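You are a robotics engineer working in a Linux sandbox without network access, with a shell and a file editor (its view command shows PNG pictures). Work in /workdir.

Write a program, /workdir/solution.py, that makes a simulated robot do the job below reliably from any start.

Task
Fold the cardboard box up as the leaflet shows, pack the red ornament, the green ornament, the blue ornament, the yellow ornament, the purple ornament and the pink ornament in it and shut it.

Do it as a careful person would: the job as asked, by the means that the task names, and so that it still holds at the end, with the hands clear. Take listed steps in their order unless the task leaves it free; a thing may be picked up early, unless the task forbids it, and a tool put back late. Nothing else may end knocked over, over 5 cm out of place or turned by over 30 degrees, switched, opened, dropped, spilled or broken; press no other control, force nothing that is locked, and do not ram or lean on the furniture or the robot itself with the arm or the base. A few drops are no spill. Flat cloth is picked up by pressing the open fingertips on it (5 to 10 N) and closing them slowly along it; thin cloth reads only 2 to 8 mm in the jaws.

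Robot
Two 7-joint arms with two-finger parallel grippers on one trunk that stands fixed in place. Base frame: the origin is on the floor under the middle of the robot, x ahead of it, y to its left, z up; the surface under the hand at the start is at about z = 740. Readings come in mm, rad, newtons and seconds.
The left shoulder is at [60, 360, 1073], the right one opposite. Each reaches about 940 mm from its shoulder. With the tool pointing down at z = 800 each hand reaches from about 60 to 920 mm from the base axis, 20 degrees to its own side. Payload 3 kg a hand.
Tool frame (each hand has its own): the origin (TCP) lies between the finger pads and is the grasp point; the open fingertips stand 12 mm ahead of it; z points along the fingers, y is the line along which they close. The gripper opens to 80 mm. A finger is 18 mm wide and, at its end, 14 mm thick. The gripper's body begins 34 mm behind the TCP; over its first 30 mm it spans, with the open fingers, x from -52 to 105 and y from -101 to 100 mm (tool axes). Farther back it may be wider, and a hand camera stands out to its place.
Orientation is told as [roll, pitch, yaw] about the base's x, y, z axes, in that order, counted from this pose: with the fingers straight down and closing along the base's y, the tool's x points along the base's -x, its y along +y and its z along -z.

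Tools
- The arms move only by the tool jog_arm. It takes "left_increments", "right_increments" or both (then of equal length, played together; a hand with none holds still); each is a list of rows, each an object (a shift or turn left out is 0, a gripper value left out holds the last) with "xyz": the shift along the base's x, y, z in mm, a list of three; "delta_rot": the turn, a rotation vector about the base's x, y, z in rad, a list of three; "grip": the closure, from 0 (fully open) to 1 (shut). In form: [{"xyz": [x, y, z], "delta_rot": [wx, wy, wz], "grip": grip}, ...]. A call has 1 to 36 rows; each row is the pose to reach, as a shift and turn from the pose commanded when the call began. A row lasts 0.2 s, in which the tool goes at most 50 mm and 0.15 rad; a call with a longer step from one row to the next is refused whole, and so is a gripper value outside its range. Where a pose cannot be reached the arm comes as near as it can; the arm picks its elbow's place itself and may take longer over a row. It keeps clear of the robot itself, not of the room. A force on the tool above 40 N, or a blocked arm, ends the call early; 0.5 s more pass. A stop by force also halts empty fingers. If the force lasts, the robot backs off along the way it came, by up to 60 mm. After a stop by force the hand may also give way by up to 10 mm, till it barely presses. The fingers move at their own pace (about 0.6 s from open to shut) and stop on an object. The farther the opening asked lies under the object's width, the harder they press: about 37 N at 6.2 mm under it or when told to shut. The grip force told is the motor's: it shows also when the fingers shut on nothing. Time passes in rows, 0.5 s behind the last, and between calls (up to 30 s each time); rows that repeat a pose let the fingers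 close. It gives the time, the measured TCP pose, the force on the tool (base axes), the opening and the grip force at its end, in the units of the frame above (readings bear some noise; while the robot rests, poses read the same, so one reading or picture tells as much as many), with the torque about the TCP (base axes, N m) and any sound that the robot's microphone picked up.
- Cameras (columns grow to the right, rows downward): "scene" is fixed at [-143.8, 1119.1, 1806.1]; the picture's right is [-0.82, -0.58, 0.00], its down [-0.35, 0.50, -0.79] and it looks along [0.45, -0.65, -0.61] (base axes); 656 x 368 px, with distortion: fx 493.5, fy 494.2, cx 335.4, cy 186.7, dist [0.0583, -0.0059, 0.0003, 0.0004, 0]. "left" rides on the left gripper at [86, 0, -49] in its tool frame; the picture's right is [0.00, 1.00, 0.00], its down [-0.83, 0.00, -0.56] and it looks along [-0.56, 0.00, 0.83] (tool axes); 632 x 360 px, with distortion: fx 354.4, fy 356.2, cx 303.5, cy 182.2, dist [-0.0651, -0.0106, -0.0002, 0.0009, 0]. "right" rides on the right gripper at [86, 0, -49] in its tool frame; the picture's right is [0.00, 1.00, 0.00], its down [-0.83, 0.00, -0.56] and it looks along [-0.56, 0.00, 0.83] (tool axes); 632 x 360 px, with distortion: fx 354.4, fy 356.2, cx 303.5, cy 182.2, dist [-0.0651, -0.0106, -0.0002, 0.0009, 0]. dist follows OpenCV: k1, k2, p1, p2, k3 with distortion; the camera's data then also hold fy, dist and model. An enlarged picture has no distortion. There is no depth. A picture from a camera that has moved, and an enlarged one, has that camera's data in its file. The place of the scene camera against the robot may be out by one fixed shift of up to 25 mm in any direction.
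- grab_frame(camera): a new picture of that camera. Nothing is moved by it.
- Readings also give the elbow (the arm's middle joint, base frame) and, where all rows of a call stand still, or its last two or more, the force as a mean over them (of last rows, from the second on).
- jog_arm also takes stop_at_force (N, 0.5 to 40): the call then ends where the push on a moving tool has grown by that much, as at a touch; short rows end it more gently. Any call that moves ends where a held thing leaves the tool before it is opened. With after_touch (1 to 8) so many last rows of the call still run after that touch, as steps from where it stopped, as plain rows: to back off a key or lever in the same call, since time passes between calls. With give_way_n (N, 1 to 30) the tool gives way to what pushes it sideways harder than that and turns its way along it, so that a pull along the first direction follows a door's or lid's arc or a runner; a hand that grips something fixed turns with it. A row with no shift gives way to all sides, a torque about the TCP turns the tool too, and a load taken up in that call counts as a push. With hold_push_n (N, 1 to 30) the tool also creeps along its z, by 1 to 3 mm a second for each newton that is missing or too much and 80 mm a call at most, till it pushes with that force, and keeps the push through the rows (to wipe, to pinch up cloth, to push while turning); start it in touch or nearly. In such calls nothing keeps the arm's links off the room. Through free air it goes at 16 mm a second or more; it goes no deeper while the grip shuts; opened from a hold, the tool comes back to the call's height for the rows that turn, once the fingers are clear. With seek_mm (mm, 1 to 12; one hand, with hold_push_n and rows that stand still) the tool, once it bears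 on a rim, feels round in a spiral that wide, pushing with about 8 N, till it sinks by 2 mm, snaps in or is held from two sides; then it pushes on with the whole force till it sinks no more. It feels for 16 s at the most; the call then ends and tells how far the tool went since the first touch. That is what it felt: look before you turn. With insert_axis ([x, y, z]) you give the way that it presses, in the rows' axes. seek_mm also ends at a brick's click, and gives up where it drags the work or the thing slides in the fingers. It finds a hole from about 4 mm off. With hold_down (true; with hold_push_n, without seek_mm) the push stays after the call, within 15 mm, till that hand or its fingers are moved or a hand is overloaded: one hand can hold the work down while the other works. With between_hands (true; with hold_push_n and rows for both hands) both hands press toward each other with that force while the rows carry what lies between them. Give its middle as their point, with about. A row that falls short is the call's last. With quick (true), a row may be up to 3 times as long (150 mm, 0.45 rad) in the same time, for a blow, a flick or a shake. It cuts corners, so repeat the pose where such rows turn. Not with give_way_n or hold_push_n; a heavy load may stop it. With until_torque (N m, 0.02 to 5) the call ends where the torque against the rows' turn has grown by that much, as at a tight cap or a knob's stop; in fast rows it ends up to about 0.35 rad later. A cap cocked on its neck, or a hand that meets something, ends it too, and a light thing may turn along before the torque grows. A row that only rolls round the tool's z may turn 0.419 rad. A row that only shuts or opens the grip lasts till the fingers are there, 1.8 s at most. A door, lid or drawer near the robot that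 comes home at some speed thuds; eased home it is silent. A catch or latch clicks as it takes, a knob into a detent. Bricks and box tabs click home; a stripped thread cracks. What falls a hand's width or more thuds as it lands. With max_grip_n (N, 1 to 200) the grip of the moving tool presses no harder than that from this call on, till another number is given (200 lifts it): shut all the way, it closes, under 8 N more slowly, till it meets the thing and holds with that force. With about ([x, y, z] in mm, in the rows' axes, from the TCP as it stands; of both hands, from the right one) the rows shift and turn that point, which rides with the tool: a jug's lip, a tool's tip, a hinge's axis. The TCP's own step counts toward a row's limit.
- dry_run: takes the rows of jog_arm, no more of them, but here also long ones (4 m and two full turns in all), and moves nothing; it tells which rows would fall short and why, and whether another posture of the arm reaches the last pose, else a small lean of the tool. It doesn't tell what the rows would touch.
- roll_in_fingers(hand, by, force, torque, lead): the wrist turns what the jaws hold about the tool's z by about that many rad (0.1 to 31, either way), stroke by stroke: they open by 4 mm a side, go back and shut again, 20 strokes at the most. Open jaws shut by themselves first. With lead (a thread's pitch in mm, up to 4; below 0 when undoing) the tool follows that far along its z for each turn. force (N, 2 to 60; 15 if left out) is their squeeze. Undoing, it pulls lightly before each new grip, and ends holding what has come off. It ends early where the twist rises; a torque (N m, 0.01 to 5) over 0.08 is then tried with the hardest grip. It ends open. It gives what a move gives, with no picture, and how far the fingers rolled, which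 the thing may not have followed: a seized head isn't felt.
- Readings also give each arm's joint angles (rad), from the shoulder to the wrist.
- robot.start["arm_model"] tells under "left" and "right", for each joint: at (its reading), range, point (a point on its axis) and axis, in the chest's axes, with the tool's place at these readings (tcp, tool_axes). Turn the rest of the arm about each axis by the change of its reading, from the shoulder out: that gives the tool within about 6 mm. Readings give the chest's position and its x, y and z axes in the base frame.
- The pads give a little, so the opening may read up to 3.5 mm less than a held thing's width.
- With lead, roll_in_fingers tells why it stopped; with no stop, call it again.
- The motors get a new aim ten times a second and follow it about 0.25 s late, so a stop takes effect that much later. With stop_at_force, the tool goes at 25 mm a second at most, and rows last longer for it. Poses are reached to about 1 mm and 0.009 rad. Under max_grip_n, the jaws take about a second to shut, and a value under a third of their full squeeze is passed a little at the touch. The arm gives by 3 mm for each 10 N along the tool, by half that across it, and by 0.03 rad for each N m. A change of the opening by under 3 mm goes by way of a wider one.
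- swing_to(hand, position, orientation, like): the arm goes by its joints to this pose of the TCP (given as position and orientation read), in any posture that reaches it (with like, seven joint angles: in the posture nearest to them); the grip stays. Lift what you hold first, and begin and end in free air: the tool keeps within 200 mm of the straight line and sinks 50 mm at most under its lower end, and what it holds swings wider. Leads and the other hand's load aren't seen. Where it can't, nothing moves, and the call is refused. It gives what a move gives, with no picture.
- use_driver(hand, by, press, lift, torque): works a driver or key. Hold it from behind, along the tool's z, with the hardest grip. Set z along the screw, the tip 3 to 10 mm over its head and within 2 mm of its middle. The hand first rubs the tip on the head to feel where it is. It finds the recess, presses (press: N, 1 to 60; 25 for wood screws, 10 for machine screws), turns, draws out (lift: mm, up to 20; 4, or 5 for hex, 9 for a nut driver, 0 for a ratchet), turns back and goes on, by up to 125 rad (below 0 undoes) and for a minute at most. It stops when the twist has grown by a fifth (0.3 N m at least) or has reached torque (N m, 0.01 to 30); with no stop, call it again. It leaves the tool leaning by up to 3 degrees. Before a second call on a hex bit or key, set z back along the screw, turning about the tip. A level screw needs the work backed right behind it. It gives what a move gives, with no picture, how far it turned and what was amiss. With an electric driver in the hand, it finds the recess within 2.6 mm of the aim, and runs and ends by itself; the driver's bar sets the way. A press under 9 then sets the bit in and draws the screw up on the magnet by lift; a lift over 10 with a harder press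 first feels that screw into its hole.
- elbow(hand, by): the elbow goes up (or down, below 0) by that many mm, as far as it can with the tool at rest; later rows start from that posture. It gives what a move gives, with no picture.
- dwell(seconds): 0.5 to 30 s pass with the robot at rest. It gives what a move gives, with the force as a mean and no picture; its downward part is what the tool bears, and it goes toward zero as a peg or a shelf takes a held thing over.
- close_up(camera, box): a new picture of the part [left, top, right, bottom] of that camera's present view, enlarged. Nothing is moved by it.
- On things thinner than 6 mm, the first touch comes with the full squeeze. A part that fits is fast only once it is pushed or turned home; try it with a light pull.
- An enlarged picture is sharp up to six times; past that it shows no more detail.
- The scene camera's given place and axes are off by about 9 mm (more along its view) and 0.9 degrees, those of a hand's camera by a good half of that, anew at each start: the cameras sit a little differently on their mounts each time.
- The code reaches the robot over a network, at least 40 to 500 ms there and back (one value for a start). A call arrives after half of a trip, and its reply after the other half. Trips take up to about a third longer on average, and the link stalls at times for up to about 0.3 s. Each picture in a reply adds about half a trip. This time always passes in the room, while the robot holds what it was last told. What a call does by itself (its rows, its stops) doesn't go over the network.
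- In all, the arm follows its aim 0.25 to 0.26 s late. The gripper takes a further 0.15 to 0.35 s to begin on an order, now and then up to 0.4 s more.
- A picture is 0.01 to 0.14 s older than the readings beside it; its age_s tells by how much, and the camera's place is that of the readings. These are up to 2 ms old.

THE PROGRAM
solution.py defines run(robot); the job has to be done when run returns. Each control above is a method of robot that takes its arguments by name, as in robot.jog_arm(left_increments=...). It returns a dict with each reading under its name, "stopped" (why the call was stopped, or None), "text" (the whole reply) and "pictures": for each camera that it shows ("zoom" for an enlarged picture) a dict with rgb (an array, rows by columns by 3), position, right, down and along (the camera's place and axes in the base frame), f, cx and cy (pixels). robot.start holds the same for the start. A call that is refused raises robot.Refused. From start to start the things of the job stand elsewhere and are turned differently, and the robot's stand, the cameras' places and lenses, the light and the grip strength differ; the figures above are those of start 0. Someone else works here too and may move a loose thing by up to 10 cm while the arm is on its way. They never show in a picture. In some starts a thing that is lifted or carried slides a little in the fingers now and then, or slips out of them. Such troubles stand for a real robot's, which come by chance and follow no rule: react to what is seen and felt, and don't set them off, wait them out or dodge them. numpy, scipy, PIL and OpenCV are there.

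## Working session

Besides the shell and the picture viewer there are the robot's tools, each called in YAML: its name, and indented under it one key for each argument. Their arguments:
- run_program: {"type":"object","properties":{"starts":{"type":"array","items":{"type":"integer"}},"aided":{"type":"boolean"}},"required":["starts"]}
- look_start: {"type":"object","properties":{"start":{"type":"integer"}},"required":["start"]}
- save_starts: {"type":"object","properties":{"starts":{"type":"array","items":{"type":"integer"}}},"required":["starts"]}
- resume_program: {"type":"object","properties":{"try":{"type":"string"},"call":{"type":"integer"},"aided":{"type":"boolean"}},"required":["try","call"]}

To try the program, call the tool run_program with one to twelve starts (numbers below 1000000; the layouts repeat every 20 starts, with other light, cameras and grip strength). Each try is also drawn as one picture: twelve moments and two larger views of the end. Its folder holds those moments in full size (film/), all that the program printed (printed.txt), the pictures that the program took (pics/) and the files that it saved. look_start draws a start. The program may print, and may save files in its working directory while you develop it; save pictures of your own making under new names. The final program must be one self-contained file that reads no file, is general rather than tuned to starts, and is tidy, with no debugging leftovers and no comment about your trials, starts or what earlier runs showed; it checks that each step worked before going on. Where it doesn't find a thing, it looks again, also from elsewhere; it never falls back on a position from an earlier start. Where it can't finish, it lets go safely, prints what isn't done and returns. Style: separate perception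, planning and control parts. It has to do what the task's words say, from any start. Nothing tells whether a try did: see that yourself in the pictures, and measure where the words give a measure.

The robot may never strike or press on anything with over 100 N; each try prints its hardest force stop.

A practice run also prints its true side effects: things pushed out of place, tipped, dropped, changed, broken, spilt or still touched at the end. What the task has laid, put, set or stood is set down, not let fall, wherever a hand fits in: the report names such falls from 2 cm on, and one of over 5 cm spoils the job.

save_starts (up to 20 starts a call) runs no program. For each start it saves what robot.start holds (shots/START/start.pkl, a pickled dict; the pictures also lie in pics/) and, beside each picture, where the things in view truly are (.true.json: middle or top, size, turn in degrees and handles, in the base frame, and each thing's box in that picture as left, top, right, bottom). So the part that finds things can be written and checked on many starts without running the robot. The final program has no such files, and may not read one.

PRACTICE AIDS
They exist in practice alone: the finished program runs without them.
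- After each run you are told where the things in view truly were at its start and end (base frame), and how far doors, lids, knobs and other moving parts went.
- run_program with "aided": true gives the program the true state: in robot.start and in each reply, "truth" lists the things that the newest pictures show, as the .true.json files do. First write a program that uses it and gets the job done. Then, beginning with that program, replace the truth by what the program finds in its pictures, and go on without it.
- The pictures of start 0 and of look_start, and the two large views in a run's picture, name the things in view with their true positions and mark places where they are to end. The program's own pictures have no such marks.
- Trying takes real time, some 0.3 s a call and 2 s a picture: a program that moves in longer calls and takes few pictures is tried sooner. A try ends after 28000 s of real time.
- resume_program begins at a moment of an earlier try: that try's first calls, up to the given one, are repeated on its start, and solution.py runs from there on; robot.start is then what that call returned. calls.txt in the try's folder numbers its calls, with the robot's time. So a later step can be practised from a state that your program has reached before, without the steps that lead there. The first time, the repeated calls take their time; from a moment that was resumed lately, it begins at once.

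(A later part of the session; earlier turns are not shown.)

View /workdir/m.png

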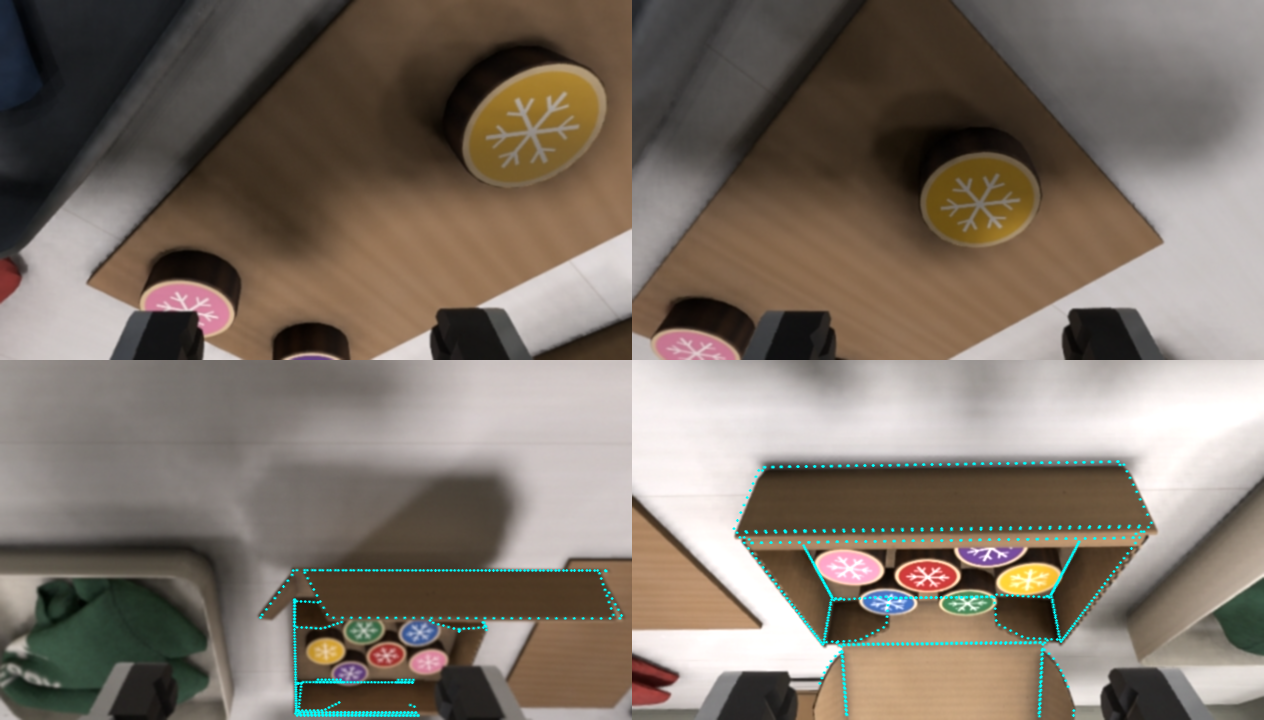

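```bash
cd /workdir && ls && wc -l src/*.py && cat mk2 && cat src/00_head.py src/10_model.py
```

```text
__pycache__
dev
m.png
m2.png
mk
mk2
ortho.py
pics
runs
shots
solution.py
src
src_bak_0750
src_bak_1215
start0
   97 src/00_head.py
  145 src/10_model.py
  242 src/20_perception.py
   39 src/22_room.py
   61 src/24_ornaments.py
  472 src/30_planning.py
   97 src/40_arms.py
  150 src/50_bench.py
  375 src/60_job.py
 1678 total
#!/bin/bash
# ./mk2            -> final solution.py ; ./mk2 dev/x.py -> dev build
cd /workdir
if [ $# = 0 ]; then cat src/[0-9]*.py > solution.py; else cat src/[0-9]*.py dev/h.py "$@" > solution.py; fi
python3 -m py_compile solution.py
"""Fold a cardboard mailer box from its flat blank, pack six ornaments in it and shut it.

The file has five parts: geometry, the model of the box, perception, planning and control.
Lengths are in mm and angles in degrees.  The box frame has its origin on the table under the
middle of the box's base: u points to the lid, v to the left and w up.
"""
import math
from collections import namedtuple
from contextlib import suppress
from functools import partial
from itertools import product

import cv2
import numpy as np
from scipy import ndimage
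from scipy.optimize import least_squares
from scipy.spatial.transform import Rotation

HANDS = ('left', 'right')
SIDE = {'left': 1, 'right': -1}
OTHER = {'left': 'right', 'right': 'left'}
TABLE_Z = 740.0


class Trouble(Exception):
    """A step cannot be finished."""


class Mishap(Trouble):
    """A try at a step went wrong; the step may be tried again."""


# ======================================================================================
# Geometry
# ======================================================================================

def vec(*values):
    return np.array(values, float)


def sin(angle):
    return math.sin(math.radians(angle))


def cos(angle):
    return math.cos(math.radians(angle))


def unit(v):
    return v / np.linalg.norm(v, axis=-1, keepdims=True)


def turn(axis, angle):
    """Rotation matrix about a unit axis."""
    x, y, z = axis
    k = np.array([[0, -z, y], [z, 0, -x], [-y, x, 0]])
    return np.eye(3) + sin(angle) * k + (1 - cos(angle)) * k @ k


def heading(angle):
    """Unit vector in the u-w plane, raised by the angle from the u axis."""
    return vec(cos(angle), 0, sin(angle))


U, V, W = np.eye(3)
TOOL_DOWN = np.diag([-1.0, 1.0, -1.0])

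Pose = namedtuple('Pose', 'position axes opening')


class Frame:
    """A place and a turn on the table."""

    def __init__(self, x, y, angle, z=TABLE_Z):
        self.origin, self.angle, self.axes = vec(x, y, z), angle, turn(W, angle)

    def to_base(self, points):
        return self.origin + points @ self.axes.T

    def to_local(self, points):
        return (points - self.origin) @ self.axes

    def moved(self, u=0.0, v=0.0, angle=0.0):
        x, y, z = self.to_base(vec(u, v, 0))
        return Frame(x, y, self.angle + angle, z)

    def towards(self, other, share):
        x, y, z = self.origin + share * (other.origin - self.origin)
        return Frame(x, y, self.angle + share * (other.angle - self.angle), z)

    def near(self, other, distance, angle):
        return np.linalg.norm(self.origin - other.origin) < distance and abs(self.angle - other.angle) < angle

    def path(self, poses):
        """Hand poses given in this frame, told in the base frame."""
        return [Pose(self.to_base(p.position), self.axes @ p.axes, p.opening) for p in poses]



# ======================================================================================
# The box as the leaflet shows it: card panels joined by creases
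# ======================================================================================

PLY = 1.4                                       # half the card's thickness
HALF_LENGTH, HALF_WIDTH = 69.0, 86.5            # the base, from its middle to its creases
SIDE_HEIGHT, WALL_HEIGHT, WALL_TOP = 38.5, 39.0, 6.0
EAR_HINGE, LID_LENGTH, LID_HALF_WIDTH = 66.0, 128.0, 82.0
ORNAMENT_RADIUS, ORNAMENT_HEIGHT = 21.0, 16.0

# In the flat blank a panel hangs on its parent at a crease that lies so far out in that direction.
Panel = namedtuple('Panel', 'parent outward crease outline')


def cut_blank():
    def symmetric(*half):
        return vec(*half, *[(u, -v) for u, v in reversed(half)])

    def ear(length):
        return vec((65.7, 89.4), (65.7, 123.1), (45.7 + length, 123.1), (65.7 + length, 113), (65.7 + length, 89.4))

    panels = {
        'base': Panel(None, U, 0, symmetric((-69.1, 86.5), (69.1, 86.5))),
        'front wall': Panel('base', -U, 69.1, symmetric((-109, 86.8), (-69.1, 86.8))),
        'wall top': Panel('front wall', -U, 108.2, symmetric((-115, 83.4), (-108.2, 83.4))),
        'inner wall': Panel('wall top', -U, 115, symmetric((-151.7, 80.4), (-115, 83.4))),
        'back wall': Panel('base', U, 69.1, symmetric((69.1, 86), (109, 86))),
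        'lid': Panel('back wall', U, 108.2, symmetric((108.2, 82.5), (235.8, 82.5))),
        'flap': Panel('lid', U, 235.6, symmetric((235.6, 77.1), (266.2, 65.2)))}
    side_wall = vec((-66.6, 86.5), (-66.6, 125), (66.6, 125), (66.6, 86.5))
    tab = vec((-151.7, 30), (-154.7, 32), (-154.7, 63), (-151.7, 65))
    wing = vec((113.5, 82), (116.6, 91), (123.6, 98.7), (133.8, 105.6), (147.3, 112.7), (216.7, 112.7), (228.9, 82))
    for hand, side in SIDE.items():
        panels[hand + ' side'] = Panel('base', side * V, 86.5, side_wall * (1, side))
        panels[hand + ' front ear'] = Panel(hand + ' side', -U, 65.7, ear(50.3) * (-1, side))
        panels[hand + ' back ear'] = Panel(hand + ' side', U, 65.7, ear(45.9) * (1, side))
        panels[hand + ' tab'] = Panel('inner wall', -U, 151.7, tab * (1, side))
        panels[hand + ' wing'] = Panel('lid', side * V, 82, wing * (1, side))
    return panels


PANELS = cut_blank()
NAMES = list(PANELS)


class Box:
    """Where the box stands and how far each panel is folded up."""

    def __init__(self, frame, folds=None):
        self.frame, self.folds = frame, {**dict.fromkeys(NAMES, 0.0), **(folds or {})}

    def folded(self, folds):
        return Box(self.frame, {**self.folds, **folds})

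    def placed(self, frame):
        return Box(frame, self.folds)

    def placements(self):
        """Rotations and shifts that take each panel from the flat blank to the base frame."""
        done = {None: (self.frame.axes, self.frame.to_base(PLY * W))}
        for name, panel in PANELS.items():
            axes, shift = done[panel.parent]
            fold = turn((panel.outward[1], -panel.outward[0], 0), self.folds[name])
            hinge = panel.crease * panel.outward
            done[name] = axes @ fold, shift + axes @ (hinge - fold @ hinge)
        return np.array([done[name][0] for name in NAMES]), np.array([done[name][1] for name in NAMES])

    def locate(self, panels, points):
        """Points of the flat blank, each on the panel with that index, in the base frame."""
        axes, shifts = self.placements()
        return np.einsum('nij,nj->ni', axes[panels], points) + shifts[panels]


def outline_normals(outline):
    """The outward normal of each edge of a convex outline."""
    step = np.roll(outline, -1, 0) - outline
    normals = unit(step[:, ::-1] * (1, -1))
    return normals * np.sign(np.sum(normals * (outline - outline.mean(0)), 1))[:, None]


def prism(outline, low, high):
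    """A convex solid as planes (normal, offset), always nine of them."""
    normals = outline_normals(outline)
    planes = [(*n, 0, n @ p) for n, p in zip(normals, outline)] + [(0, 0, -1, -low)]
    return vec(*planes, *[(0, 0, 1, high)] * (9 - len(planes)))


def moved_solids(solids, axes, shifts):
    normals = solids[..., :3] @ np.swapaxes(axes, -1, -2)
    return np.dstack([normals, solids[..., 3] + np.sum(normals * shifts[..., None, :], -1)])


def sample_edges(spacing=4.0):
    """Points along all panel outlines: the panel's index, the point, the way along and the way out."""
    rows = []
    for index, panel in enumerate(PANELS.values()):
        for start, end, out in zip(panel.outline, np.roll(panel.outline, -1, 0), outline_normals(panel.outline)):
            count = int(np.linalg.norm(end - start) / spacing)
            rows += [(index, *(start + (end - start) * (k + 0.5) / count), 0, *unit(end - start), 0, *out, 0)
                     for k in range(count)]
    rows = np.array(rows)
    return rows[:, 0].astype(int), rows[:, 1:4], rows[:, 4:7], rows[:, 7:]


def sample_faces(spacing=5.0):
    """Points all over the panels: the panel's index and the point."""
    grid = np.mgrid[-160:270:spacing, -125:125:spacing, 0:1].reshape(3, -1).T
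    panels, points = np.nonzero(np.all(PANEL_SOLIDS[..., :3] @ grid.T < PANEL_SOLIDS[..., 3:], 1))
    return np.concatenate([panels, EDGE_PANEL]), np.concatenate([grid[points], EDGE_POINT])


def block(x0, x1, y0, y1, z0, z1):
    return prism(vec((x0, y0), (x0, y1), (x1, y1), (x1, y0)), z0, z1)


PANEL_SOLIDS = np.array([prism(panel.outline, -PLY, PLY) for panel in PANELS.values()])
EDGE_PANEL, EDGE_POINT, EDGE_ALONG, EDGE_OUT = sample_edges()
EDGE_IS_CUT = np.all([(EDGE_PANEL == k) | np.any((EDGE_POINT + 0.45 * EDGE_OUT) @ solid[:, :3].T > solid[:, 3] + 0.3, 1)
                      for k, solid in enumerate(PANEL_SOLIDS)], 0)
CARD_PANEL, CARD_POINT = sample_faces()

# The hand in its tool frame.
OPEN, SHUT = 80.0, 0.0
TIP, HALF_FINGER, FINGER = 12.0, 9.0, 14.0      # fingertip ahead of the TCP, half width, thickness
CAMERA_PLACE, CAMERA_SLANT = (86.0, 0.0, -49.0), 34.2
FINGER_SOLIDS = np.array([block(-HALF_FINGER, HALF_FINGER, 0, FINGER, -34, TIP),
                          prism(vec((0, -5.5), (FINGER, -5.5), (26.5, -27), (26.5, -34), (0, -34)),
                                -HALF_FINGER, HALF_FINGER)[:, [2, 0, 1, 3]]])
BODY_SOLIDS = np.array([block(-20, 20, -101, 101, -45, -34), block(-31, 31, -101, 101, -115, -45),
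                        block(-52, 0, -25, 25, -90, -45), block(0, 106, -26, 26, -90, -34), block(-57, 57, -57, 57, -330, -105)])


def hand_solids(pose, with_body=True):
    """The two fingers and, if wanted, the gripper's body, its camera and the wrist."""
    finger = moved_solids(FINGER_SOLIDS, np.eye(3), pose.opening / 2 * V)
    parts = [finger, finger * (1, -1, 1, 1)] + [BODY_SOLIDS] * with_body
    return moved_solids(np.concatenate(parts), pose.axes, pose.position)


def clearance(pose, points):
    """How far the hand stays from the nearest of the points."""
    solids = hand_solids(pose)
    return np.min(np.max(solids[..., :3] @ points.T - solids[..., 3:], 1))
```

```bash
cd /workdir && cat src/30_planning.py
```

```text
# ======================================================================================
# Planning: hand paths in the box frame.  They are laid out for the left hand; mirrored()
# gives the right hand's.
# ======================================================================================

MIRROR = np.diag([1.0, -1.0, 1.0])


def mirrored(hand, path):
    if hand == 'left':
        return list(path)
    return [Pose(MIRROR @ p.position, MIRROR @ p.axes @ MIRROR, p.opening) for p in path]


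def across(path):
    """The right hand's path that puts its fingers where the left hand's would be."""
    return mirrored('right', [pose._replace(axes=pose.axes * (-1, -1, 1)) for pose in path])


def upright(yaw=-90.0, lean=0.0, pitch=0.0):
    """Tool axes with the fingers down; the wrist leans to the left and pitches to the front."""
    return turn(V, -pitch) @ turn(U, -lean) @ turn(W, yaw) @ TOOL_DOWN


def touching(at, axes, opening, point=(0, 0, 0)):
    """The pose that brings a point of the tool to a place."""
    return Pose(vec(*at) - axes @ vec(*point), axes, opening)


def shifted(pose, u=0.0, v=0.0, w=0.0, opening=None):
    return Pose(pose.position + vec(u, v, w), pose.axes, pose.opening if opening is None else opening)


def descent(pose):
    """The way down to a pose, slow enough at its end to touch softly."""
    return [shifted(pose, w=w) for w in (30, 14, 9, 6, 4.8, 3.6, 2.4, 1.2, 0)]


# ---- Looking

def watch_pose(u=20.0, v=125.0, w=235.0):
    """Above and beside the box, with the hand camera looking across it."""
    return Pose(vec(u, v, w), upright(), OPEN)


def lid_watch_pose():
    """High enough to show the raised lid clear of the fingers."""
    return watch_pose(55, 85, 300)


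def survey_pose(eye, aim):
    """Puts the hand camera at the eye, looking ahead and down at the aim's u."""
    pitch = math.degrees(math.atan2(aim - eye[0], eye[2])) - CAMERA_SLANT
    return touching(eye, upright(0, 0, pitch), OPEN, CAMERA_PLACE)


# ---- Where to work

LEFT_REACHES_EAR = 480.0                        # nearer than this x, the left arm would fold up too far


def working_x(near, far, box):
    """Where the box has room on the table as far as it is folded, and is well within both arms' reach."""
    front = 90 if box.folds['inner wall'] > 45 else 170
    back = 277 if box.folds['back wall'] < 30 else 232
    return min(max(495, near + front), far - back)


def lane_middle(y, right, left):
    """The y that leaves the fingers room on both sides of the blank."""
    margin = min(160, (left - right) / 2)
    return min(max(y, right + margin), left - margin)


def slide_frames(start, goal):
    """Squares the box up in its lane, then moves it along."""
    squared = Frame(start.origin[0], goal.origin[1], goal.angle)
    frames = []
    for a, b in ((start, squared), (squared, goal)):
        count = math.ceil(max(np.linalg.norm(b.origin - a.origin) / 8, abs(b.angle - a.angle) / 2.5))
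        frames += [a.towards(b, (k + 1) / count) for k in range(count)]
    return frames


# ---- Holding

# Open fingertips that press the card down, out of the other hand's way; jaws across the double front wall.
GRASPS = {'base': Pose(vec(88, 58, 16), upright(lean=8), OPEN), 'lid': Pose(vec(215, 0, 16), upright(0), OPEN),
          'corner': Pose(vec(-66, 58, 27), upright(), SHUT), 'wall': Pose(vec(-66, 25, 27), upright(), SHUT)}


def tipped(pose, angle):
    """The pose that goes along when the box is tipped up about its front edge."""
    tip, edge = turn(V, -angle), vec(-70, 0, 0)
    return Pose(edge + tip @ (pose.position - edge), tip @ pose.axes, pose.opening)


# ---- The sides

def side_pose(v, w, lean=0.0):
    return touching((0, v, w), upright(lean=lean), 48, (-HALF_FINGER, 0, TIP))


def drag_pose():
    """Fingertips that bear lightly on the flat side."""
    return side_pose(106, 0.4, -8)


def side_landing():
    return side_pose(129.5, -1, -8)


def side_lift_path():
    """The finger's face squeezes against the edge of the side, which rises with it."""
    def lifted(angle):
        radius = np.interp(angle, [12, 16, 25, 30, 45], [31.5, 32.5, 32.5, 34.5, 35.5])
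        height = (radius + (SIDE_HEIGHT - radius) * max(0, 1 - angle / 60)) * sin(angle)
        return side_pose(HALF_WIDTH + radius * cos(angle), height, -8 * max(0, 1 - angle / 60))

    return ([side_pose(v, 0, -8) for v in (*np.linspace(128, 118, 9), 118, 118)]
            + [lifted(a) for a in (4, 8, 12, 12, 16, 20, 25, 25, *range(28, 65, 4))]
            + [side_pose(107, 44), side_pose(117, 44), side_pose(128, 50)])


def side_push(angle):
    """The fingertip on the outer face of the side, 7 mm from its edge."""
    if angle < 90:
        return side_pose(HALF_WIDTH + SIDE_HEIGHT * cos(angle) + PLY * sin(angle), max(1, PLY + SIDE_HEIGHT * sin(angle) - 7))
    radius = SIDE_HEIGHT - 7
    return side_pose(HALF_WIDTH + radius * cos(angle) + PLY * sin(angle), PLY + radius * sin(angle) - PLY * cos(angle))


def side_raise_path(own, other):
    """Comes down beside a side and folds it over.  If the two sides stand unevenly, the higher one goes first."""
    start = min(own, 85) - 4
    come = [shifted(side_push(start), v=6, w=w) for w in (70, 45, 25, 10, 0)]
    angles = list(np.linspace(start, 88, 10))
    if abs(own - other) > 12:
        angles = angles + [88] * 10 if own > other else [start] * 10 + angles
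    return come + [side_push(a) for a in (*angles, *range(96, 129, 8))]


def side_leave_path():
    return [side_push(a) for a in np.linspace(150, 65, 7)] + [side_pose(106, 70)]


def side_nudge_paths():
    """Sets a side upright again that its front ear has dragged outward."""
    def at(v, w):
        return touching((-45, v, w), upright(), SHUT, (-HALF_FINGER, 0, TIP))

    return [at(108, 60), at(108, 22), at(98, 22), at(90, 22), at(86.5, 22)], [at(100, 22), at(100, 70)]


# ---- The ears

def ear_push(end, angle, w=13.0):
    """Shut fingers on the outer face of the front (end -1) or back (end 1) ear."""
    if angle < 0:
        at, face = vec(end * 96, 89.4 - 47 * sin(angle), w), 1
    else:
        if angle <= 90:
            radius, face = np.interp(angle, [0, 30, 55, 90], [32, 36, 42, 38.6]), 1
        else:
            radius, face = np.interp(angle, [90, 110, 160], [20.6, 19.5, 28]), -1
        at = (vec(end * EAR_HINGE, 88, w) + radius * vec(end * cos(angle), -sin(angle), 0)
              + PLY * vec(end * sin(angle), cos(angle), 0))
    away = vec(end * max(sin(angle), 0), max(cos(angle), 0), 0)
    axes = Rotation.from_rotvec(np.cross(W, away) * math.radians(10)).as_matrix() @ upright()
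    return touching(at, axes, SHUT, (-HALF_FINGER * face, -end * FINGER, TIP))


def ear_paths(end):
    """Folds the ear far in, so that it springs back square; then the way off it."""
    come = [shifted(ear_push(end, -45), u=-end * u, w=w) for u, w in ((60, 60), (45, 20), (25, 5), (0, 0))]
    over = [ear_push(end, a) for a in (-30, -15, *np.linspace(0, 160, 15))]
    return come + over, [ear_push(end, a) for a in np.linspace(145, 75, 4)] + [ear_push(end, 75, 55)]


# ---- The front wall and the inner wall that is rolled over it

def strip_pose(u, w, pitch, opening=44.0, outside=False):
    """The tip of the rear finger, by its outer face or its pad, at the front strip."""
    point = (0, opening / 2 + FINGER * outside, TIP)
    return touching((u, 12, w), upright(pitch=pitch), opening, point)


def strip_edge(angle, radius, pitch=-3.0):
    return strip_pose(-HALF_LENGTH - radius * cos(angle), radius * sin(angle), pitch, outside=True)


def strip_face(wall, bend, radius, pitch=30.0, outside=False):
    """On the outer face of the inner wall, which is bent so far from the front wall."""
    top = min(max(bend - 11, bend / 2), 85)
    point = (vec(-HALF_LENGTH, 0, PLY) + WALL_HEIGHT * heading(180 - wall) + WALL_TOP * heading(180 - wall - top)
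             + radius * heading(180 - wall - bend) + PLY * heading(270 - wall - bend))
    return strip_pose(point[0], point[2], pitch, outside=outside)


def strip_leave_path():
    return [strip_pose(-135, 72, 0, outside=True), strip_pose(-170, 72, 0, outside=True)]


def wall_raise_path():
    """Goes under the lifted strip and pushes it upright."""
    return ([strip_pose(-165, w, 2, outside=True) for w in (72, 35, 20, 12)]
            + [strip_edge(a, 78, a / 2) for a in range(8, 61, 6)]
            + [strip_face(wall, 10, 32, outside=True) for wall in (65, 75, 84)])


def roll_paths():
    """Bends the inner wall over the ears; then shuts the jaws on it, which brings its tabs over the slots."""
    bend = ([strip_face(*at, outside=True) for at in ((90, 18, 32), (91, 30, 32), (91, 30, 32), (91, 45, 34),
                                                      (91, 58, 38), (91, 58, 38))]
            + [strip_face(*at) for at in ((91, 64, 29), (91, 68, 30), (91, 68, 30), (88, 76, 30), (88, 84, 30), (88, 92, 30),
                                          (88, 92, 30), (88, 98, 30), (88, 104, 30), (88, 104, 30), (88, 113, 30, 27),
                                          (88, 122, 30, 23))])
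    down = [strip_pose(-41, 24, 12, 38), strip_pose(-45, 19, 0, 30), strip_pose(-45, 19, 0, 30)]
    return bend, down


def latch_pose(u=-66.0, w=12.0, pitch=0.0, opening=SHUT):
    return strip_pose(u, w, pitch, opening)


# ---- The back wall, the wings and the flap

# The opening and the jaws' shift as they shut on a panel that leans on the outer one.
CLOSING_IN = ((OPEN, 30), (OPEN, 30), (48, 20), (20, 6), (SHUT, 0))


def lid_point(wall, lid, along, inward=0.0):
    """A point of the lid's middle line for these angles of the back wall and the lid."""
    return (vec(HALF_LENGTH, 0, PLY) + WALL_HEIGHT * heading(wall)
            + along * heading(wall + lid) + inward * heading(wall + lid + 90))


def wing_lift(wall, lid, lean=25.0, tip=0.0):
    """Slanted fingers under the edge of the flat wing, with the box tipped so far."""
    at = tipped(Pose(lid_point(wall, lid, 90, -PLY) + 113 * V, TOOL_DOWN, SHUT), tip).position
    return touching(at, upright(lean=lean), SHUT, (-HALF_FINGER, -FINGER, -TIP))


def back_wall_paths():
    """The holder tips the box, the lifter reaches under the lid; pairs of their paths, then the lifter's own two."""
    held, under = GRASPS['wall'], wing_lift(0, 0, tip=16)
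    tipping = [held, tipped(held, 16)], [shifted(under, v=35, w=30), shifted(under, v=35, w=-14)]
    reach = [shifted(under, v=v, w=-14) for v in (24, 12, 0)] + [shifted(under, w=-7), under, under]
    tips, walls = np.linspace(14, 0, 6), np.linspace(5, 35, 6)
    lowering = ([tipped(held, tip) for tip in [16] * len(reach) + list(tips)],
                reach + [wing_lift(a, min(0.6 * a, 9), tip=tip) for tip, a in zip(tips, walls)])
    up = [wing_lift(a, 9, np.interp(a, [35, 60], [25, 35])) for a in range(42, 91, 7)] + [wing_lift(91, 14, 35)]
    off = shifted(wing_lift(42, 0), v=40)
    down = [wing_lift(*at, 35) for at in ((80, 8), (70, 5), (60, 2), (50, 0), (42, 0))] + [off, shifted(off, w=70)]
    return tipping, lowering, up, down


def wing_grip(wall, lid, wing, opening, radius=22.0, inward=0.0, facing=None):
    """Jaws on the wing, coming slantwise from its front end."""
    angle = wall + lid if facing is None else facing
    along = heading(angle)
    out = V * cos(wing) + heading(angle + 90) * sin(wing)
    z, x = -along * cos(35) - out * sin(35), out * cos(35) - along * sin(35)
    at = lid_point(wall, lid, 98, inward) + LID_HALF_WIDTH * V + radius * out
    return Pose(at, np.stack([x, np.cross(z, x), z], 1), opening)


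def wing_paths(wall, lid, top=100.0):
    """Grips the wing; folds it; lets it spring back in the jaws and leaves it."""
    rest = 0.52 * top
    grip = ([wing_grip(wall, lid, 0, OPEN, radius, 10, 65) for radius in (75, 22)]
            + [wing_grip(65, 5, 0, opening, 22, inward) for opening, inward in CLOSING_IN])
    fold = [wing_grip(65, 5, a, SHUT) for a in np.linspace(7, top, 14)]
    leave = ([wing_grip(back, 5, a, SHUT) for back, a in zip(np.linspace(62, 46, 6), np.linspace(top - 8, rest, 6))]
             + [wing_grip(46, 5, rest, 20)] * 3 + [wing_grip(46, 5, rest, 20, 70)])
    return grip, fold, leave


def flap_grip(wall, flap, opening, radius=19.0, inward=0.0, v=52.0):
    """Jaws on the flap, coming from its free edge."""
    angle = wall + 5 + flap
    at = lid_point(wall, 5, LID_LENGTH) + radius * heading(angle) + inward * heading(angle + 90) + v * V
    return Pose(at, upright(pitch=angle - 90), opening)


def flap_paths(wall, lid, top=105.0):
    """Grips the flap; folds it; lets it spring back in the jaws and leaves it."""
    rest, start = 0.52 * top, wall + lid - 4
    grip = ([flap_grip(start, 60 - start, OPEN, 75, 8, 75), flap_grip(start, 60 - start, OPEN, 19, 8),
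             flap_grip(55, 7, OPEN, 19, 25)] + [flap_grip(62, 0, opening, 19, inward) for opening, inward in CLOSING_IN])
    fold = [flap_grip(np.interp(a, [0, 40, top], [62, 60, 40]), a, SHUT) for a in np.linspace(7, top, 15)]
    leave = ([flap_grip(44, a, SHUT) for a in np.linspace(top - 8, rest, 6)]
             + [flap_grip(44, rest, 20)] * 3 + [flap_grip(44, rest, 20, 70)])
    return grip, fold, leave


# ---- Packing.  These poses are the right hand's own, not mirrored.

FLOOR = 2 * PLY
GRIP_DEPTH = 9.0                                # how far the fingertips reach down an ornament
PICK_OPENING, PUT_OPENING = 60.0, 45.5
CARRY_LEVEL = 66.0                              # of the face, which takes the ornament just over the walls
PACKING_ROOM = vec((-30, -55), (38, 55))        # for the ornaments' middles, clear of the flap and the wings

# u, v and the hand's yaw, in an order that leaves the fingers room beside each ornament.
SLOTS = ((1, -9, -20), (38, 19, 30), (38, -38, -35), (8, 55, 88), (-30, 27, -5), (-11, -55, 66))


# From where the right hand looks for ornaments: beside the box, over it, then farther afield.
SEARCH_PLACES = ((0, 300), (0, 30), (0, 170), (-150, 200), (150, 300), (0, 430), (-150, 30), (0, -100))


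def in_box(face):
    return abs(face[0]) < HALF_LENGTH - 10 and abs(face[1]) < HALF_WIDTH - 10


def well_packed(face):
    """Whether an ornament lies where the wings and the flap can pass it."""
    return face[0] > PACKING_ROOM[0, 0] - 4 and abs(face[1]) < PACKING_ROOM[1, 1] + 4


def ornament_grip(face, yaw, opening):
    """Jaws round the ornament whose face has its middle there."""
    return Pose(face + (TIP - GRIP_DEPTH) * W, upright(yaw), opening)


def at_level(pose, level):
    """The grip, raised or lowered till the face is at that level."""
    return shifted(pose, w=level + TIP - GRIP_DEPTH - pose.position[2])


def carry_path(start, end):
    """From one grip's place to above another's, low and clear of the raised lid."""
    outer = max(start.position[1], end.position[1], key=abs)
    gate = Pose(vec(0, np.clip(outer, -150, 150), 0), end.axes, start.opening)
    return [at_level(pose, CARRY_LEVEL)._replace(opening=start.opening) for pose in (start, gate, end)]


def obstacles(box, faces):
    """Points on the card and on the rims of those ornaments, in the box frame."""
    rim = ORNAMENT_RADIUS * vec(*[(cos(a), sin(a), 0) for a in range(0, 360, 10)])
    return np.concatenate([box.frame.to_local(box.locate(CARD_PANEL, CARD_POINT))] + [face + rim for face in faces])


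def pick_pose(box, face, others):
    """The grip on an ornament that keeps the hand clear of the box and of the other ornaments."""
    points = obstacles(box, others)

    def merit(choice):
        yaw, opening = choice
        return min(clearance(ornament_grip(face, *choice), points), 8) + opening / 5 - abs(yaw - 45) / 90

    return ornament_grip(face, *max(product(range(-75, 106, 15), (PICK_OPENING, 50)), key=merit))


def put_pose(box, packed):
    """Where the next ornament goes: in or near its slot, else wherever there is room, else on top of another one."""
    points = obstacles(box, packed)

    def room(u, v, yaw, level=FLOOR):
        face = vec(u, v, level + ORNAMENT_HEIGHT)
        gaps = [np.linalg.norm((face - other)[:2]) - 2 * ORNAMENT_RADIUS for other in packed if other[2] > level + 6]
        pose = ornament_grip(face, yaw, PUT_OPENING)
        return min(clearance(pose, points), *gaps, 4), pose

    def best(choices):
        return max((room(*choice) for choice in choices), key=lambda found: round(found[0]))

    u, v, yaw = next((slot for slot in SLOTS if all(np.linalg.norm(slot[:2] - face[:2]) > 15 for face in packed)))
    yaws = range(-75, 91, 15)
    near = [(*np.clip((u + du, v + dv), *PACKING_ROOM), yaw + dyaw) for dyaw, du, dv in product((0, -8, 8), *[(0, -2, 2)] * 2)]
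    anywhere = product(*np.linspace(*PACKING_ROOM, 12).T, yaws)
    on_top = [(*np.clip(face[:2], *PACKING_ROOM), yaw, FLOOR + ORNAMENT_HEIGHT) for face in packed for yaw in yaws]
    for choices in (near, anywhere, on_top):
        spare, pose = best(choices)
        if spare >= 1.5:
            return pose
    raise Trouble('there is no room for it in the box')


# ---- Shutting the lid

def flap_point(wall, lid, direction, radius):
    """A point on the outer face of the flap, which points that way."""
    return lid_point(wall, lid, LID_LENGTH) + radius * heading(direction) + PLY * heading(direction - 90)


def lid_push(wall, lid, lean=0.0, pitch=0.0, v=35.0, radius=9.0):
    """The inner finger on the flap's root, where its push bears down on the box."""
    at = flap_point(wall, lid, min(wall + lid + 60, 180 + pitch), radius) + v * V
    return touching(at, upright(-180, lean, pitch), OPEN, (-HALF_FINGER, OPEN / 2, TIP))


def lid_straddle(lid, v):
    """As lid_push, with the outer finger beside the left wing at v."""
    lean, pitch, radius = (np.interp(lid, [38, 74], span) for span in ((25, 21), (0, 12), (9, 2)))
    return lid_push(90, lid, lean, pitch, v - OPEN * cos(lean), radius)


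def wing_push(lid, v):
    """Shut fingers beside the wing."""
    axes = upright(lean=20, pitch=np.interp(lid, [38, 74], [-20, 12]))
    return touching(lid_point(90, lid, 97, 17) + v * V, axes, SHUT, (-HALF_FINGER, 0, TIP))


def front_stop():
    return touching((-HALF_LENGTH - PLY, 0, 25), upright(0, 0, 20), OPEN, (-HALF_FINGER, 0, TIP))


def back_stop():
    return touching((HALF_LENGTH + PLY, 0, 35), upright(-180, 0, -12), OPEN, (-HALF_FINGER, 0, TIP))


def flap_push(lid, flap):
    return touching(flap_point(90, lid, 90 + lid + flap, 16), upright(0, 0, 12), OPEN, (-HALF_FINGER, 0, TIP))


def lid_press(lid):
    return touching(lid_point(90, lid, 116, -PLY), upright(0, 0, 12), OPEN, (HALF_FINGER, 0, TIP))


def lid_raise_paths(wall, lid):
    """The pusher's and the stop's way to the box; then the pusher's, which brings the lid half over."""
    come = ([shifted(lid_push(wall, lid), u=15, w=w) for w in (70, 30, 10, 0)],
            [shifted(front_stop(), u=-15, w=w) for w in (85, 30, 5)] + [shifted(front_stop(), u=-1)])
    stages = [(*at, 0) for at in zip(np.linspace(wall, 82, 7), np.linspace(0, 6, 7))]
    stages += [(88, 8, 0), (90, 13, 0), (90, 13, 0), (90, 19, 5), (90, 24, 11), (90, 29, 17), (90, 34, 22), (90, 38, 25)]
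    return come, [lid_push(raised, np.clip(lid, bent, 38), lean) for raised, bent, lean in stages]


def stop_to_wing_path():
    return [shifted(front_stop(), u=-15), shifted(front_stop(), u=-40, w=35), Pose(vec(-110, 110, 110), upright(-45), SHUT),
            Pose(vec(-50, 150, 120), upright(), SHUT), wing_push(38, 112)]


def wings_in_paths():
    """Pairs of paths: both hands squeeze the wings; lower the lid by them; and let go."""
    def both(places):
        return [lid_straddle(*at) for at in places], [wing_push(*at) for at in places]

    squeeze = both([(38, v) for v in (104, 98, 92, 87, 83, 80, 78.5, 78.5, 80)])
    lower = both([(lid, 80) for lid in (42, 46, 50, 50, 55, 60, 60, 65, 70, 74)])
    straddler, pusher = both([(74, 84), (74, 90), (74, 90)])
    leave = (straddler + [shifted(straddler[-1], w=w) for w in (5, 10, 20, 30, 50)],
             pusher + [wing_push(74, v) for v in (95, 100, 110, 120, 125)])
    return squeeze, lower, leave


def flap_tuck_paths(lid):
    """The stop's and the pusher's way to the box; then the pusher's, which puts the flap behind the front wall."""
    first = flap_push(lid, 54)
    come = ([Pose(vec(100, 60, 150), back_stop().axes, OPEN), shifted(back_stop(), u=6, w=55), shifted(back_stop(), u=6),
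             back_stop()],
            [Pose(vec(-120, 60, 150), first.axes, OPEN), shifted(first, u=-30, w=40), shifted(first, u=-30),
             shifted(first, u=-20)])
    bend = ([shifted(first, u=u) for u in (-15, -10, -5, 0)] + [flap_push(lid, a) for a in (65, 75, 85, 85)]
            + [shifted(flap_push(lid, 95), u=4)] + [shifted(flap_push(lid, 105), u=6.5)] * 3)
    last = flap_push(79.5, 103)
    lower = [shifted(flap_push(a, 103), u=6.5) for a in (*np.linspace(lid, 79.5, 4)[1:], 79.5)]
    return come, bend + lower + [shifted(last, u=-2), shifted(last, u=-12), shifted(last, u=-14, w=30)]


def back_stop_leave_path():
    return [shifted(back_stop(), u=10), shifted(back_stop(), u=15, w=55), Pose(vec(100, 200, 180), upright(-120), OPEN)]


def lid_shut_paths():
    """Presses the lid home; then the way off it."""
    return ([shifted(lid_press(79), w=15)] + [lid_press(lid) for lid in (79, 82, 85, 88, 90, 91)],
            [shifted(lid_press(90), w=w) for w in (10, 60)])
```

```bash
cd /workdir && cat src/40_arms.py src/50_bench.py
```

```text
# ======================================================================================
# Control: the arms
# ======================================================================================

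ROW_LENGTH, ROW_TURN, ROWS_A_CALL = 45.0, 0.14, 36


def rotation_between(start, end):
    return Rotation.from_matrix(end.axes @ start.axes.T).as_rotvec()


def blend(start, end, share):
    axes = Rotation.from_rotvec(share * rotation_between(start, end)).as_matrix() @ start.axes
    return Pose(start.position + share * (end.position - start.position), axes, end.opening)


class Arms:
    """Plays paths of hand poses, given in the base frame, and keeps the latest readings."""

    def __init__(self, robot):
        self.robot, self.reading = robot, robot.start
        self.aim = {hand: self.pose(hand) for hand in HANDS}
        self.heard = ''

    def pose(self, hand):
        axes = Rotation.from_euler('xyz', self.reading[hand + '_orientation']).as_matrix() @ TOOL_DOWN
        return Pose(vec(*self.reading[hand + '_position']), axes, self.reading[hand + '_opening'])

    def force(self, hand):
        return vec(*self.reading[hand + '_wrist_force'])

    def picture(self, camera):
        return self.robot.grab_frame(camera=camera)['pictures'][camera]

    def move(self, paths, step=ROW_LENGTH, rest=0, **options):
        """Moves the hands together through equally long paths.  True if a touch ended the move."""
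        rows = self._rows(paths, step)
        rows += rows[-1:] * rest
        while rows:
            call = rows[:ROWS_A_CALL]
            increments = {hand + '_increments': [self._increment(hand, row[hand]) for row in call] for hand in paths}
            self._note(self.robot.jog_arm(**increments, **options))
            stopped, text = self.reading['stopped'], self.reading['text']
            if not stopped and 'out of reach' not in text:
                self.aim.update(call[-1])
                rows = rows[len(call):]
                continue
            if 'as much as was asked' in text:
                for hand in paths:
                    self._stopped_on_way(hand, call[-1][hand])
                return True
            for hand in paths:
                self.aim[hand] = self.pose(hand)._replace(opening=call[0][hand].opening)
            if 'held thing' not in text:
                raise Mishap('the arm was stopped: %s' % (stopped or 'a place is out of reach'))
            rows = self._rows({hand: [row[hand] for row in rows[self._last_row() - 1:]] for hand in paths}, step)
        return False

    def swing(self, hand, pose, posture):
        """Goes to the pose by the joints, into the posture nearest to the given one."""
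        orientation = Rotation.from_matrix(pose.axes @ TOOL_DOWN.T).as_euler('xyz')
        self._note(self.robot.swing_to(hand=hand, position=pose.position.tolist(),
                                       orientation=orientation.tolist(), like=list(posture)))
        if self.reading['stopped']:
            self.aim[hand] = self.pose(hand)
            raise Mishap('the arm was stopped: %s' % self.reading['stopped'])
        self.aim[hand] = pose._replace(opening=self.aim[hand].opening)

    def _rows(self, paths, step):
        rows, last = [], {hand: self.aim[hand] for hand in paths}
        for poses in zip(*paths.values()):
            goal = dict(zip(paths, poses))
            count = math.ceil(max(max(np.linalg.norm(goal[hand].position - last[hand].position) / step,
                                      np.linalg.norm(rotation_between(last[hand], goal[hand])) / ROW_TURN, 1)
                                  for hand in paths))
            rows += [{hand: blend(last[hand], goal[hand], (k + 1) / count) for hand in paths} for k in range(count)]
            last = goal
        return rows

    def _increment(self, hand, pose):
        return {'xyz': (pose.position - self.aim[hand].position).tolist(),
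                'delta_rot': rotation_between(self.aim[hand], pose).tolist(),
                'grip': float(np.clip(1 - pose.opening / OPEN, 0, 1))}

    def _stopped_on_way(self, hand, goal):
        aim = self.aim[hand]
        way = goal.position - aim.position
        self.aim[hand] = blend(aim, goal, (self.pose(hand).position - aim.position) @ way / max(way @ way, 1e-9))

    def _last_row(self):
        return int(self.reading['text'].split('stopped in row ')[1].split()[0])

    def _note(self, reading):
        self.reading = reading
        self.heard += ' '.join(line for line in reading['text'].split('\n') if line.startswith('heard'))


# ======================================================================================
# Control: hands and eyes at the box
# ======================================================================================

ELBOW_UP, ELBOW_OUT = (0, 0, 0, 2.3, 0, 0.8, -1.5), (1.7, -1, -1.4, 2.5, -1, 1.3, -0.6)
POSTURE = {'left': ELBOW_OUT, 'right': ELBOW_UP}
CLEAR_HEIGHT = 100.0                            # above this the fingers pass over the box


class Bench:
    """Moves the hands along paths in the box frame, holds the box and keeps track of it by sight."""

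    def __init__(self, robot):
        self.arms = Arms(robot)
        self.cameras = {hand: Camera() for hand in HANDS}
        self.box = Box(Frame(500, 140, 0))
        self.holder, self.grasp = None, None
        self.room = None                        # the x of the table's near and far end, and the y of the free lane

    # ---- Moving

    def move(self, paths, rest=1, frame=None, **options):
        """Plays paths that are laid out for the left hand; a shorter one waits at its end."""
        count = max(len(path) for path in paths.values())
        frame = frame or self.box.frame
        return self.arms.move({hand: frame.path(mirrored(hand, path + path[-1:] * (count - len(path))))
                               for hand, path in paths.items()}, rest=rest, **options)

    def slide(self, poses, goal, **options):
        """Moves hands that keep their places on the box, so that it goes to the goal."""
        frames = slide_frames(self.box.frame, goal)
        self.arms.move({hand: [frame.path(mirrored(hand, [pose]))[0] for frame in frames] for hand, pose in poses.items()},
                       rest=1, **options)

    def swing(self, hand, pose, posture):
        self.arms.swing(hand, self.box.frame.path(mirrored(hand, [pose]))[0], posture)

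    def local(self, hand, pose):
        """A pose of the base frame as the paths tell it."""
        frame = self.box.frame
        return mirrored(hand, [Pose(frame.to_local(pose.position), frame.axes.T @ pose.axes, pose.opening)])[0]

    def aim(self, hand):
        return self.local(hand, self.arms.aim[hand])

    def pose(self, hand):
        return self.local(hand, self.arms.pose(hand))

    def force(self, hand):
        return self.arms.force(hand) @ self.box.frame.axes * (1, SIDE[hand], 1)

    def stand_by(self, *hands, pose=None):
        """Lifts the hands clear and brings them, in their usual posture, to where they see the box."""
        pose = pose or watch_pose()
        rise = {hand: max(CLEAR_HEIGHT - self.aim(hand).position[2], 0) for hand in hands}
        self.move({hand: [shifted(self.aim(hand), w=rise[hand]), pose] for hand in hands}, rest=0)
        for hand in hands:
            self.swing(hand, pose, POSTURE[hand])

    # ---- Looking

    def view(self, hand):
        solids = np.concatenate([hand_solids(self.arms.pose(other), other != hand) for other in HANDS])
        return View(self.arms.picture(hand), self.cameras[hand], solids)

    def watching(self):
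        return lid_watch_pose() if self.box.folds['back wall'] > 20 else watch_pose()

    def look(self, hands, expected=None):
        """Finds the box anew, if need be from higher up, and measures the folds that are expected to have changed."""
        for next_try in (watch_pose(0, 125, 380), None):
            box, found = track_box([self.view(hand) for hand in hands], self.box, expected or {}, bool(self.holder))
            if found > FOUND:
                self.box = box
                return
            if next_try:
                self.stand_by(*hands, pose=next_try)
        raise Mishap('the box is not in sight')

    def check_place(self, hands):
        """Makes sure that the box is still where it was, and returns where it is seen now."""
        box, found = fit_box([self.view(hand) for hand in hands], self.box)
        if found < FOUND or not box.frame.near(self.box.frame, 5, 2):
            raise Mishap('the box is not where it was')
        return box

    def hover(self, paths):
        """Brings the hands over the box and checks its place before they go down."""
        self.move(paths)
        self.check_place(HANDS)

    # ---- Holding

    def working_frame(self):
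        near, far, y = self.room
        return Frame(working_x(near, far, self.box), y, 0)

    def hold(self, hand, grasp):
        """Holds the box with that hand in that grasp, the other hand standing by."""
        if (self.holder, self.grasp) == (hand, grasp):
            return
        if self.holder:
            last = self.holder
            self.release()
            self.stand_by(last, pose=self.watching())
            self.look(HANDS)
        if GRASPS[grasp].opening == OPEN:
            self.press(hand, grasp)
        else:
            self.pinch(hand, grasp)

    def press(self, hand, grasp):
        """Holds the blank down."""
        pose = GRASPS[grasp]
        if grasp == 'lid':                      # the other arm has to reach in under this one
            self.swing(hand, watch_pose(120), ELBOW_UP)
        self.hover({hand: [shifted(pose, w=60)]})
        self.move({hand: [shifted(pose, w=w) for w in (35, 20, 10, 6)]}, rest=0)
        if not self.move({hand: [shifted(pose, w=-6)]}, step=1.5, rest=0, stop_at_force=4):
            raise Mishap('the holding hand did not meet the card')
        self.holder, self.grasp = hand, grasp
        self.move({hand: [self.aim(hand)]}, rest=4, hold_push_n=24, hold_down=True, insert_axis=[0, 0, -1])

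    def pinch(self, hand, grasp):
        """Takes the box by its double front wall and slides it to where there is most room."""
        pose, goal = GRASPS[grasp], self.working_frame()
        self.hover({hand: [shifted(pose, w=68, opening=30)]})
        self.move({hand: [shifted(pose, w=23, opening=30)]}, rest=0)
        self.move({hand: [shifted(pose, opening=30)]}, step=12)
        self.holder, self.grasp = hand, grasp
        self.move({hand: [pose]})
        if not 4 < self.pose(hand).opening < 13:
            raise Mishap('the fingers missed the front wall')
        if not self.box.frame.near(goal, 15, 5):
            self.slide({hand: pose}, goal)
            self.box = self.box.placed(goal)
            self.stand_by(OTHER[hand], pose=self.watching())
            self.look([OTHER[hand]])

    def release(self):
        """The holding hand lets go and rises clear."""
        hand, self.holder = self.holder, None
        if hand:
            pose = self.aim(hand)
            if GRASPS[self.grasp].opening == SHUT:
                pose = pose._replace(opening=30)
                self.move({hand: [pose]})
            self.move({hand: [shifted(pose, w=75)]}, rest=0)
```

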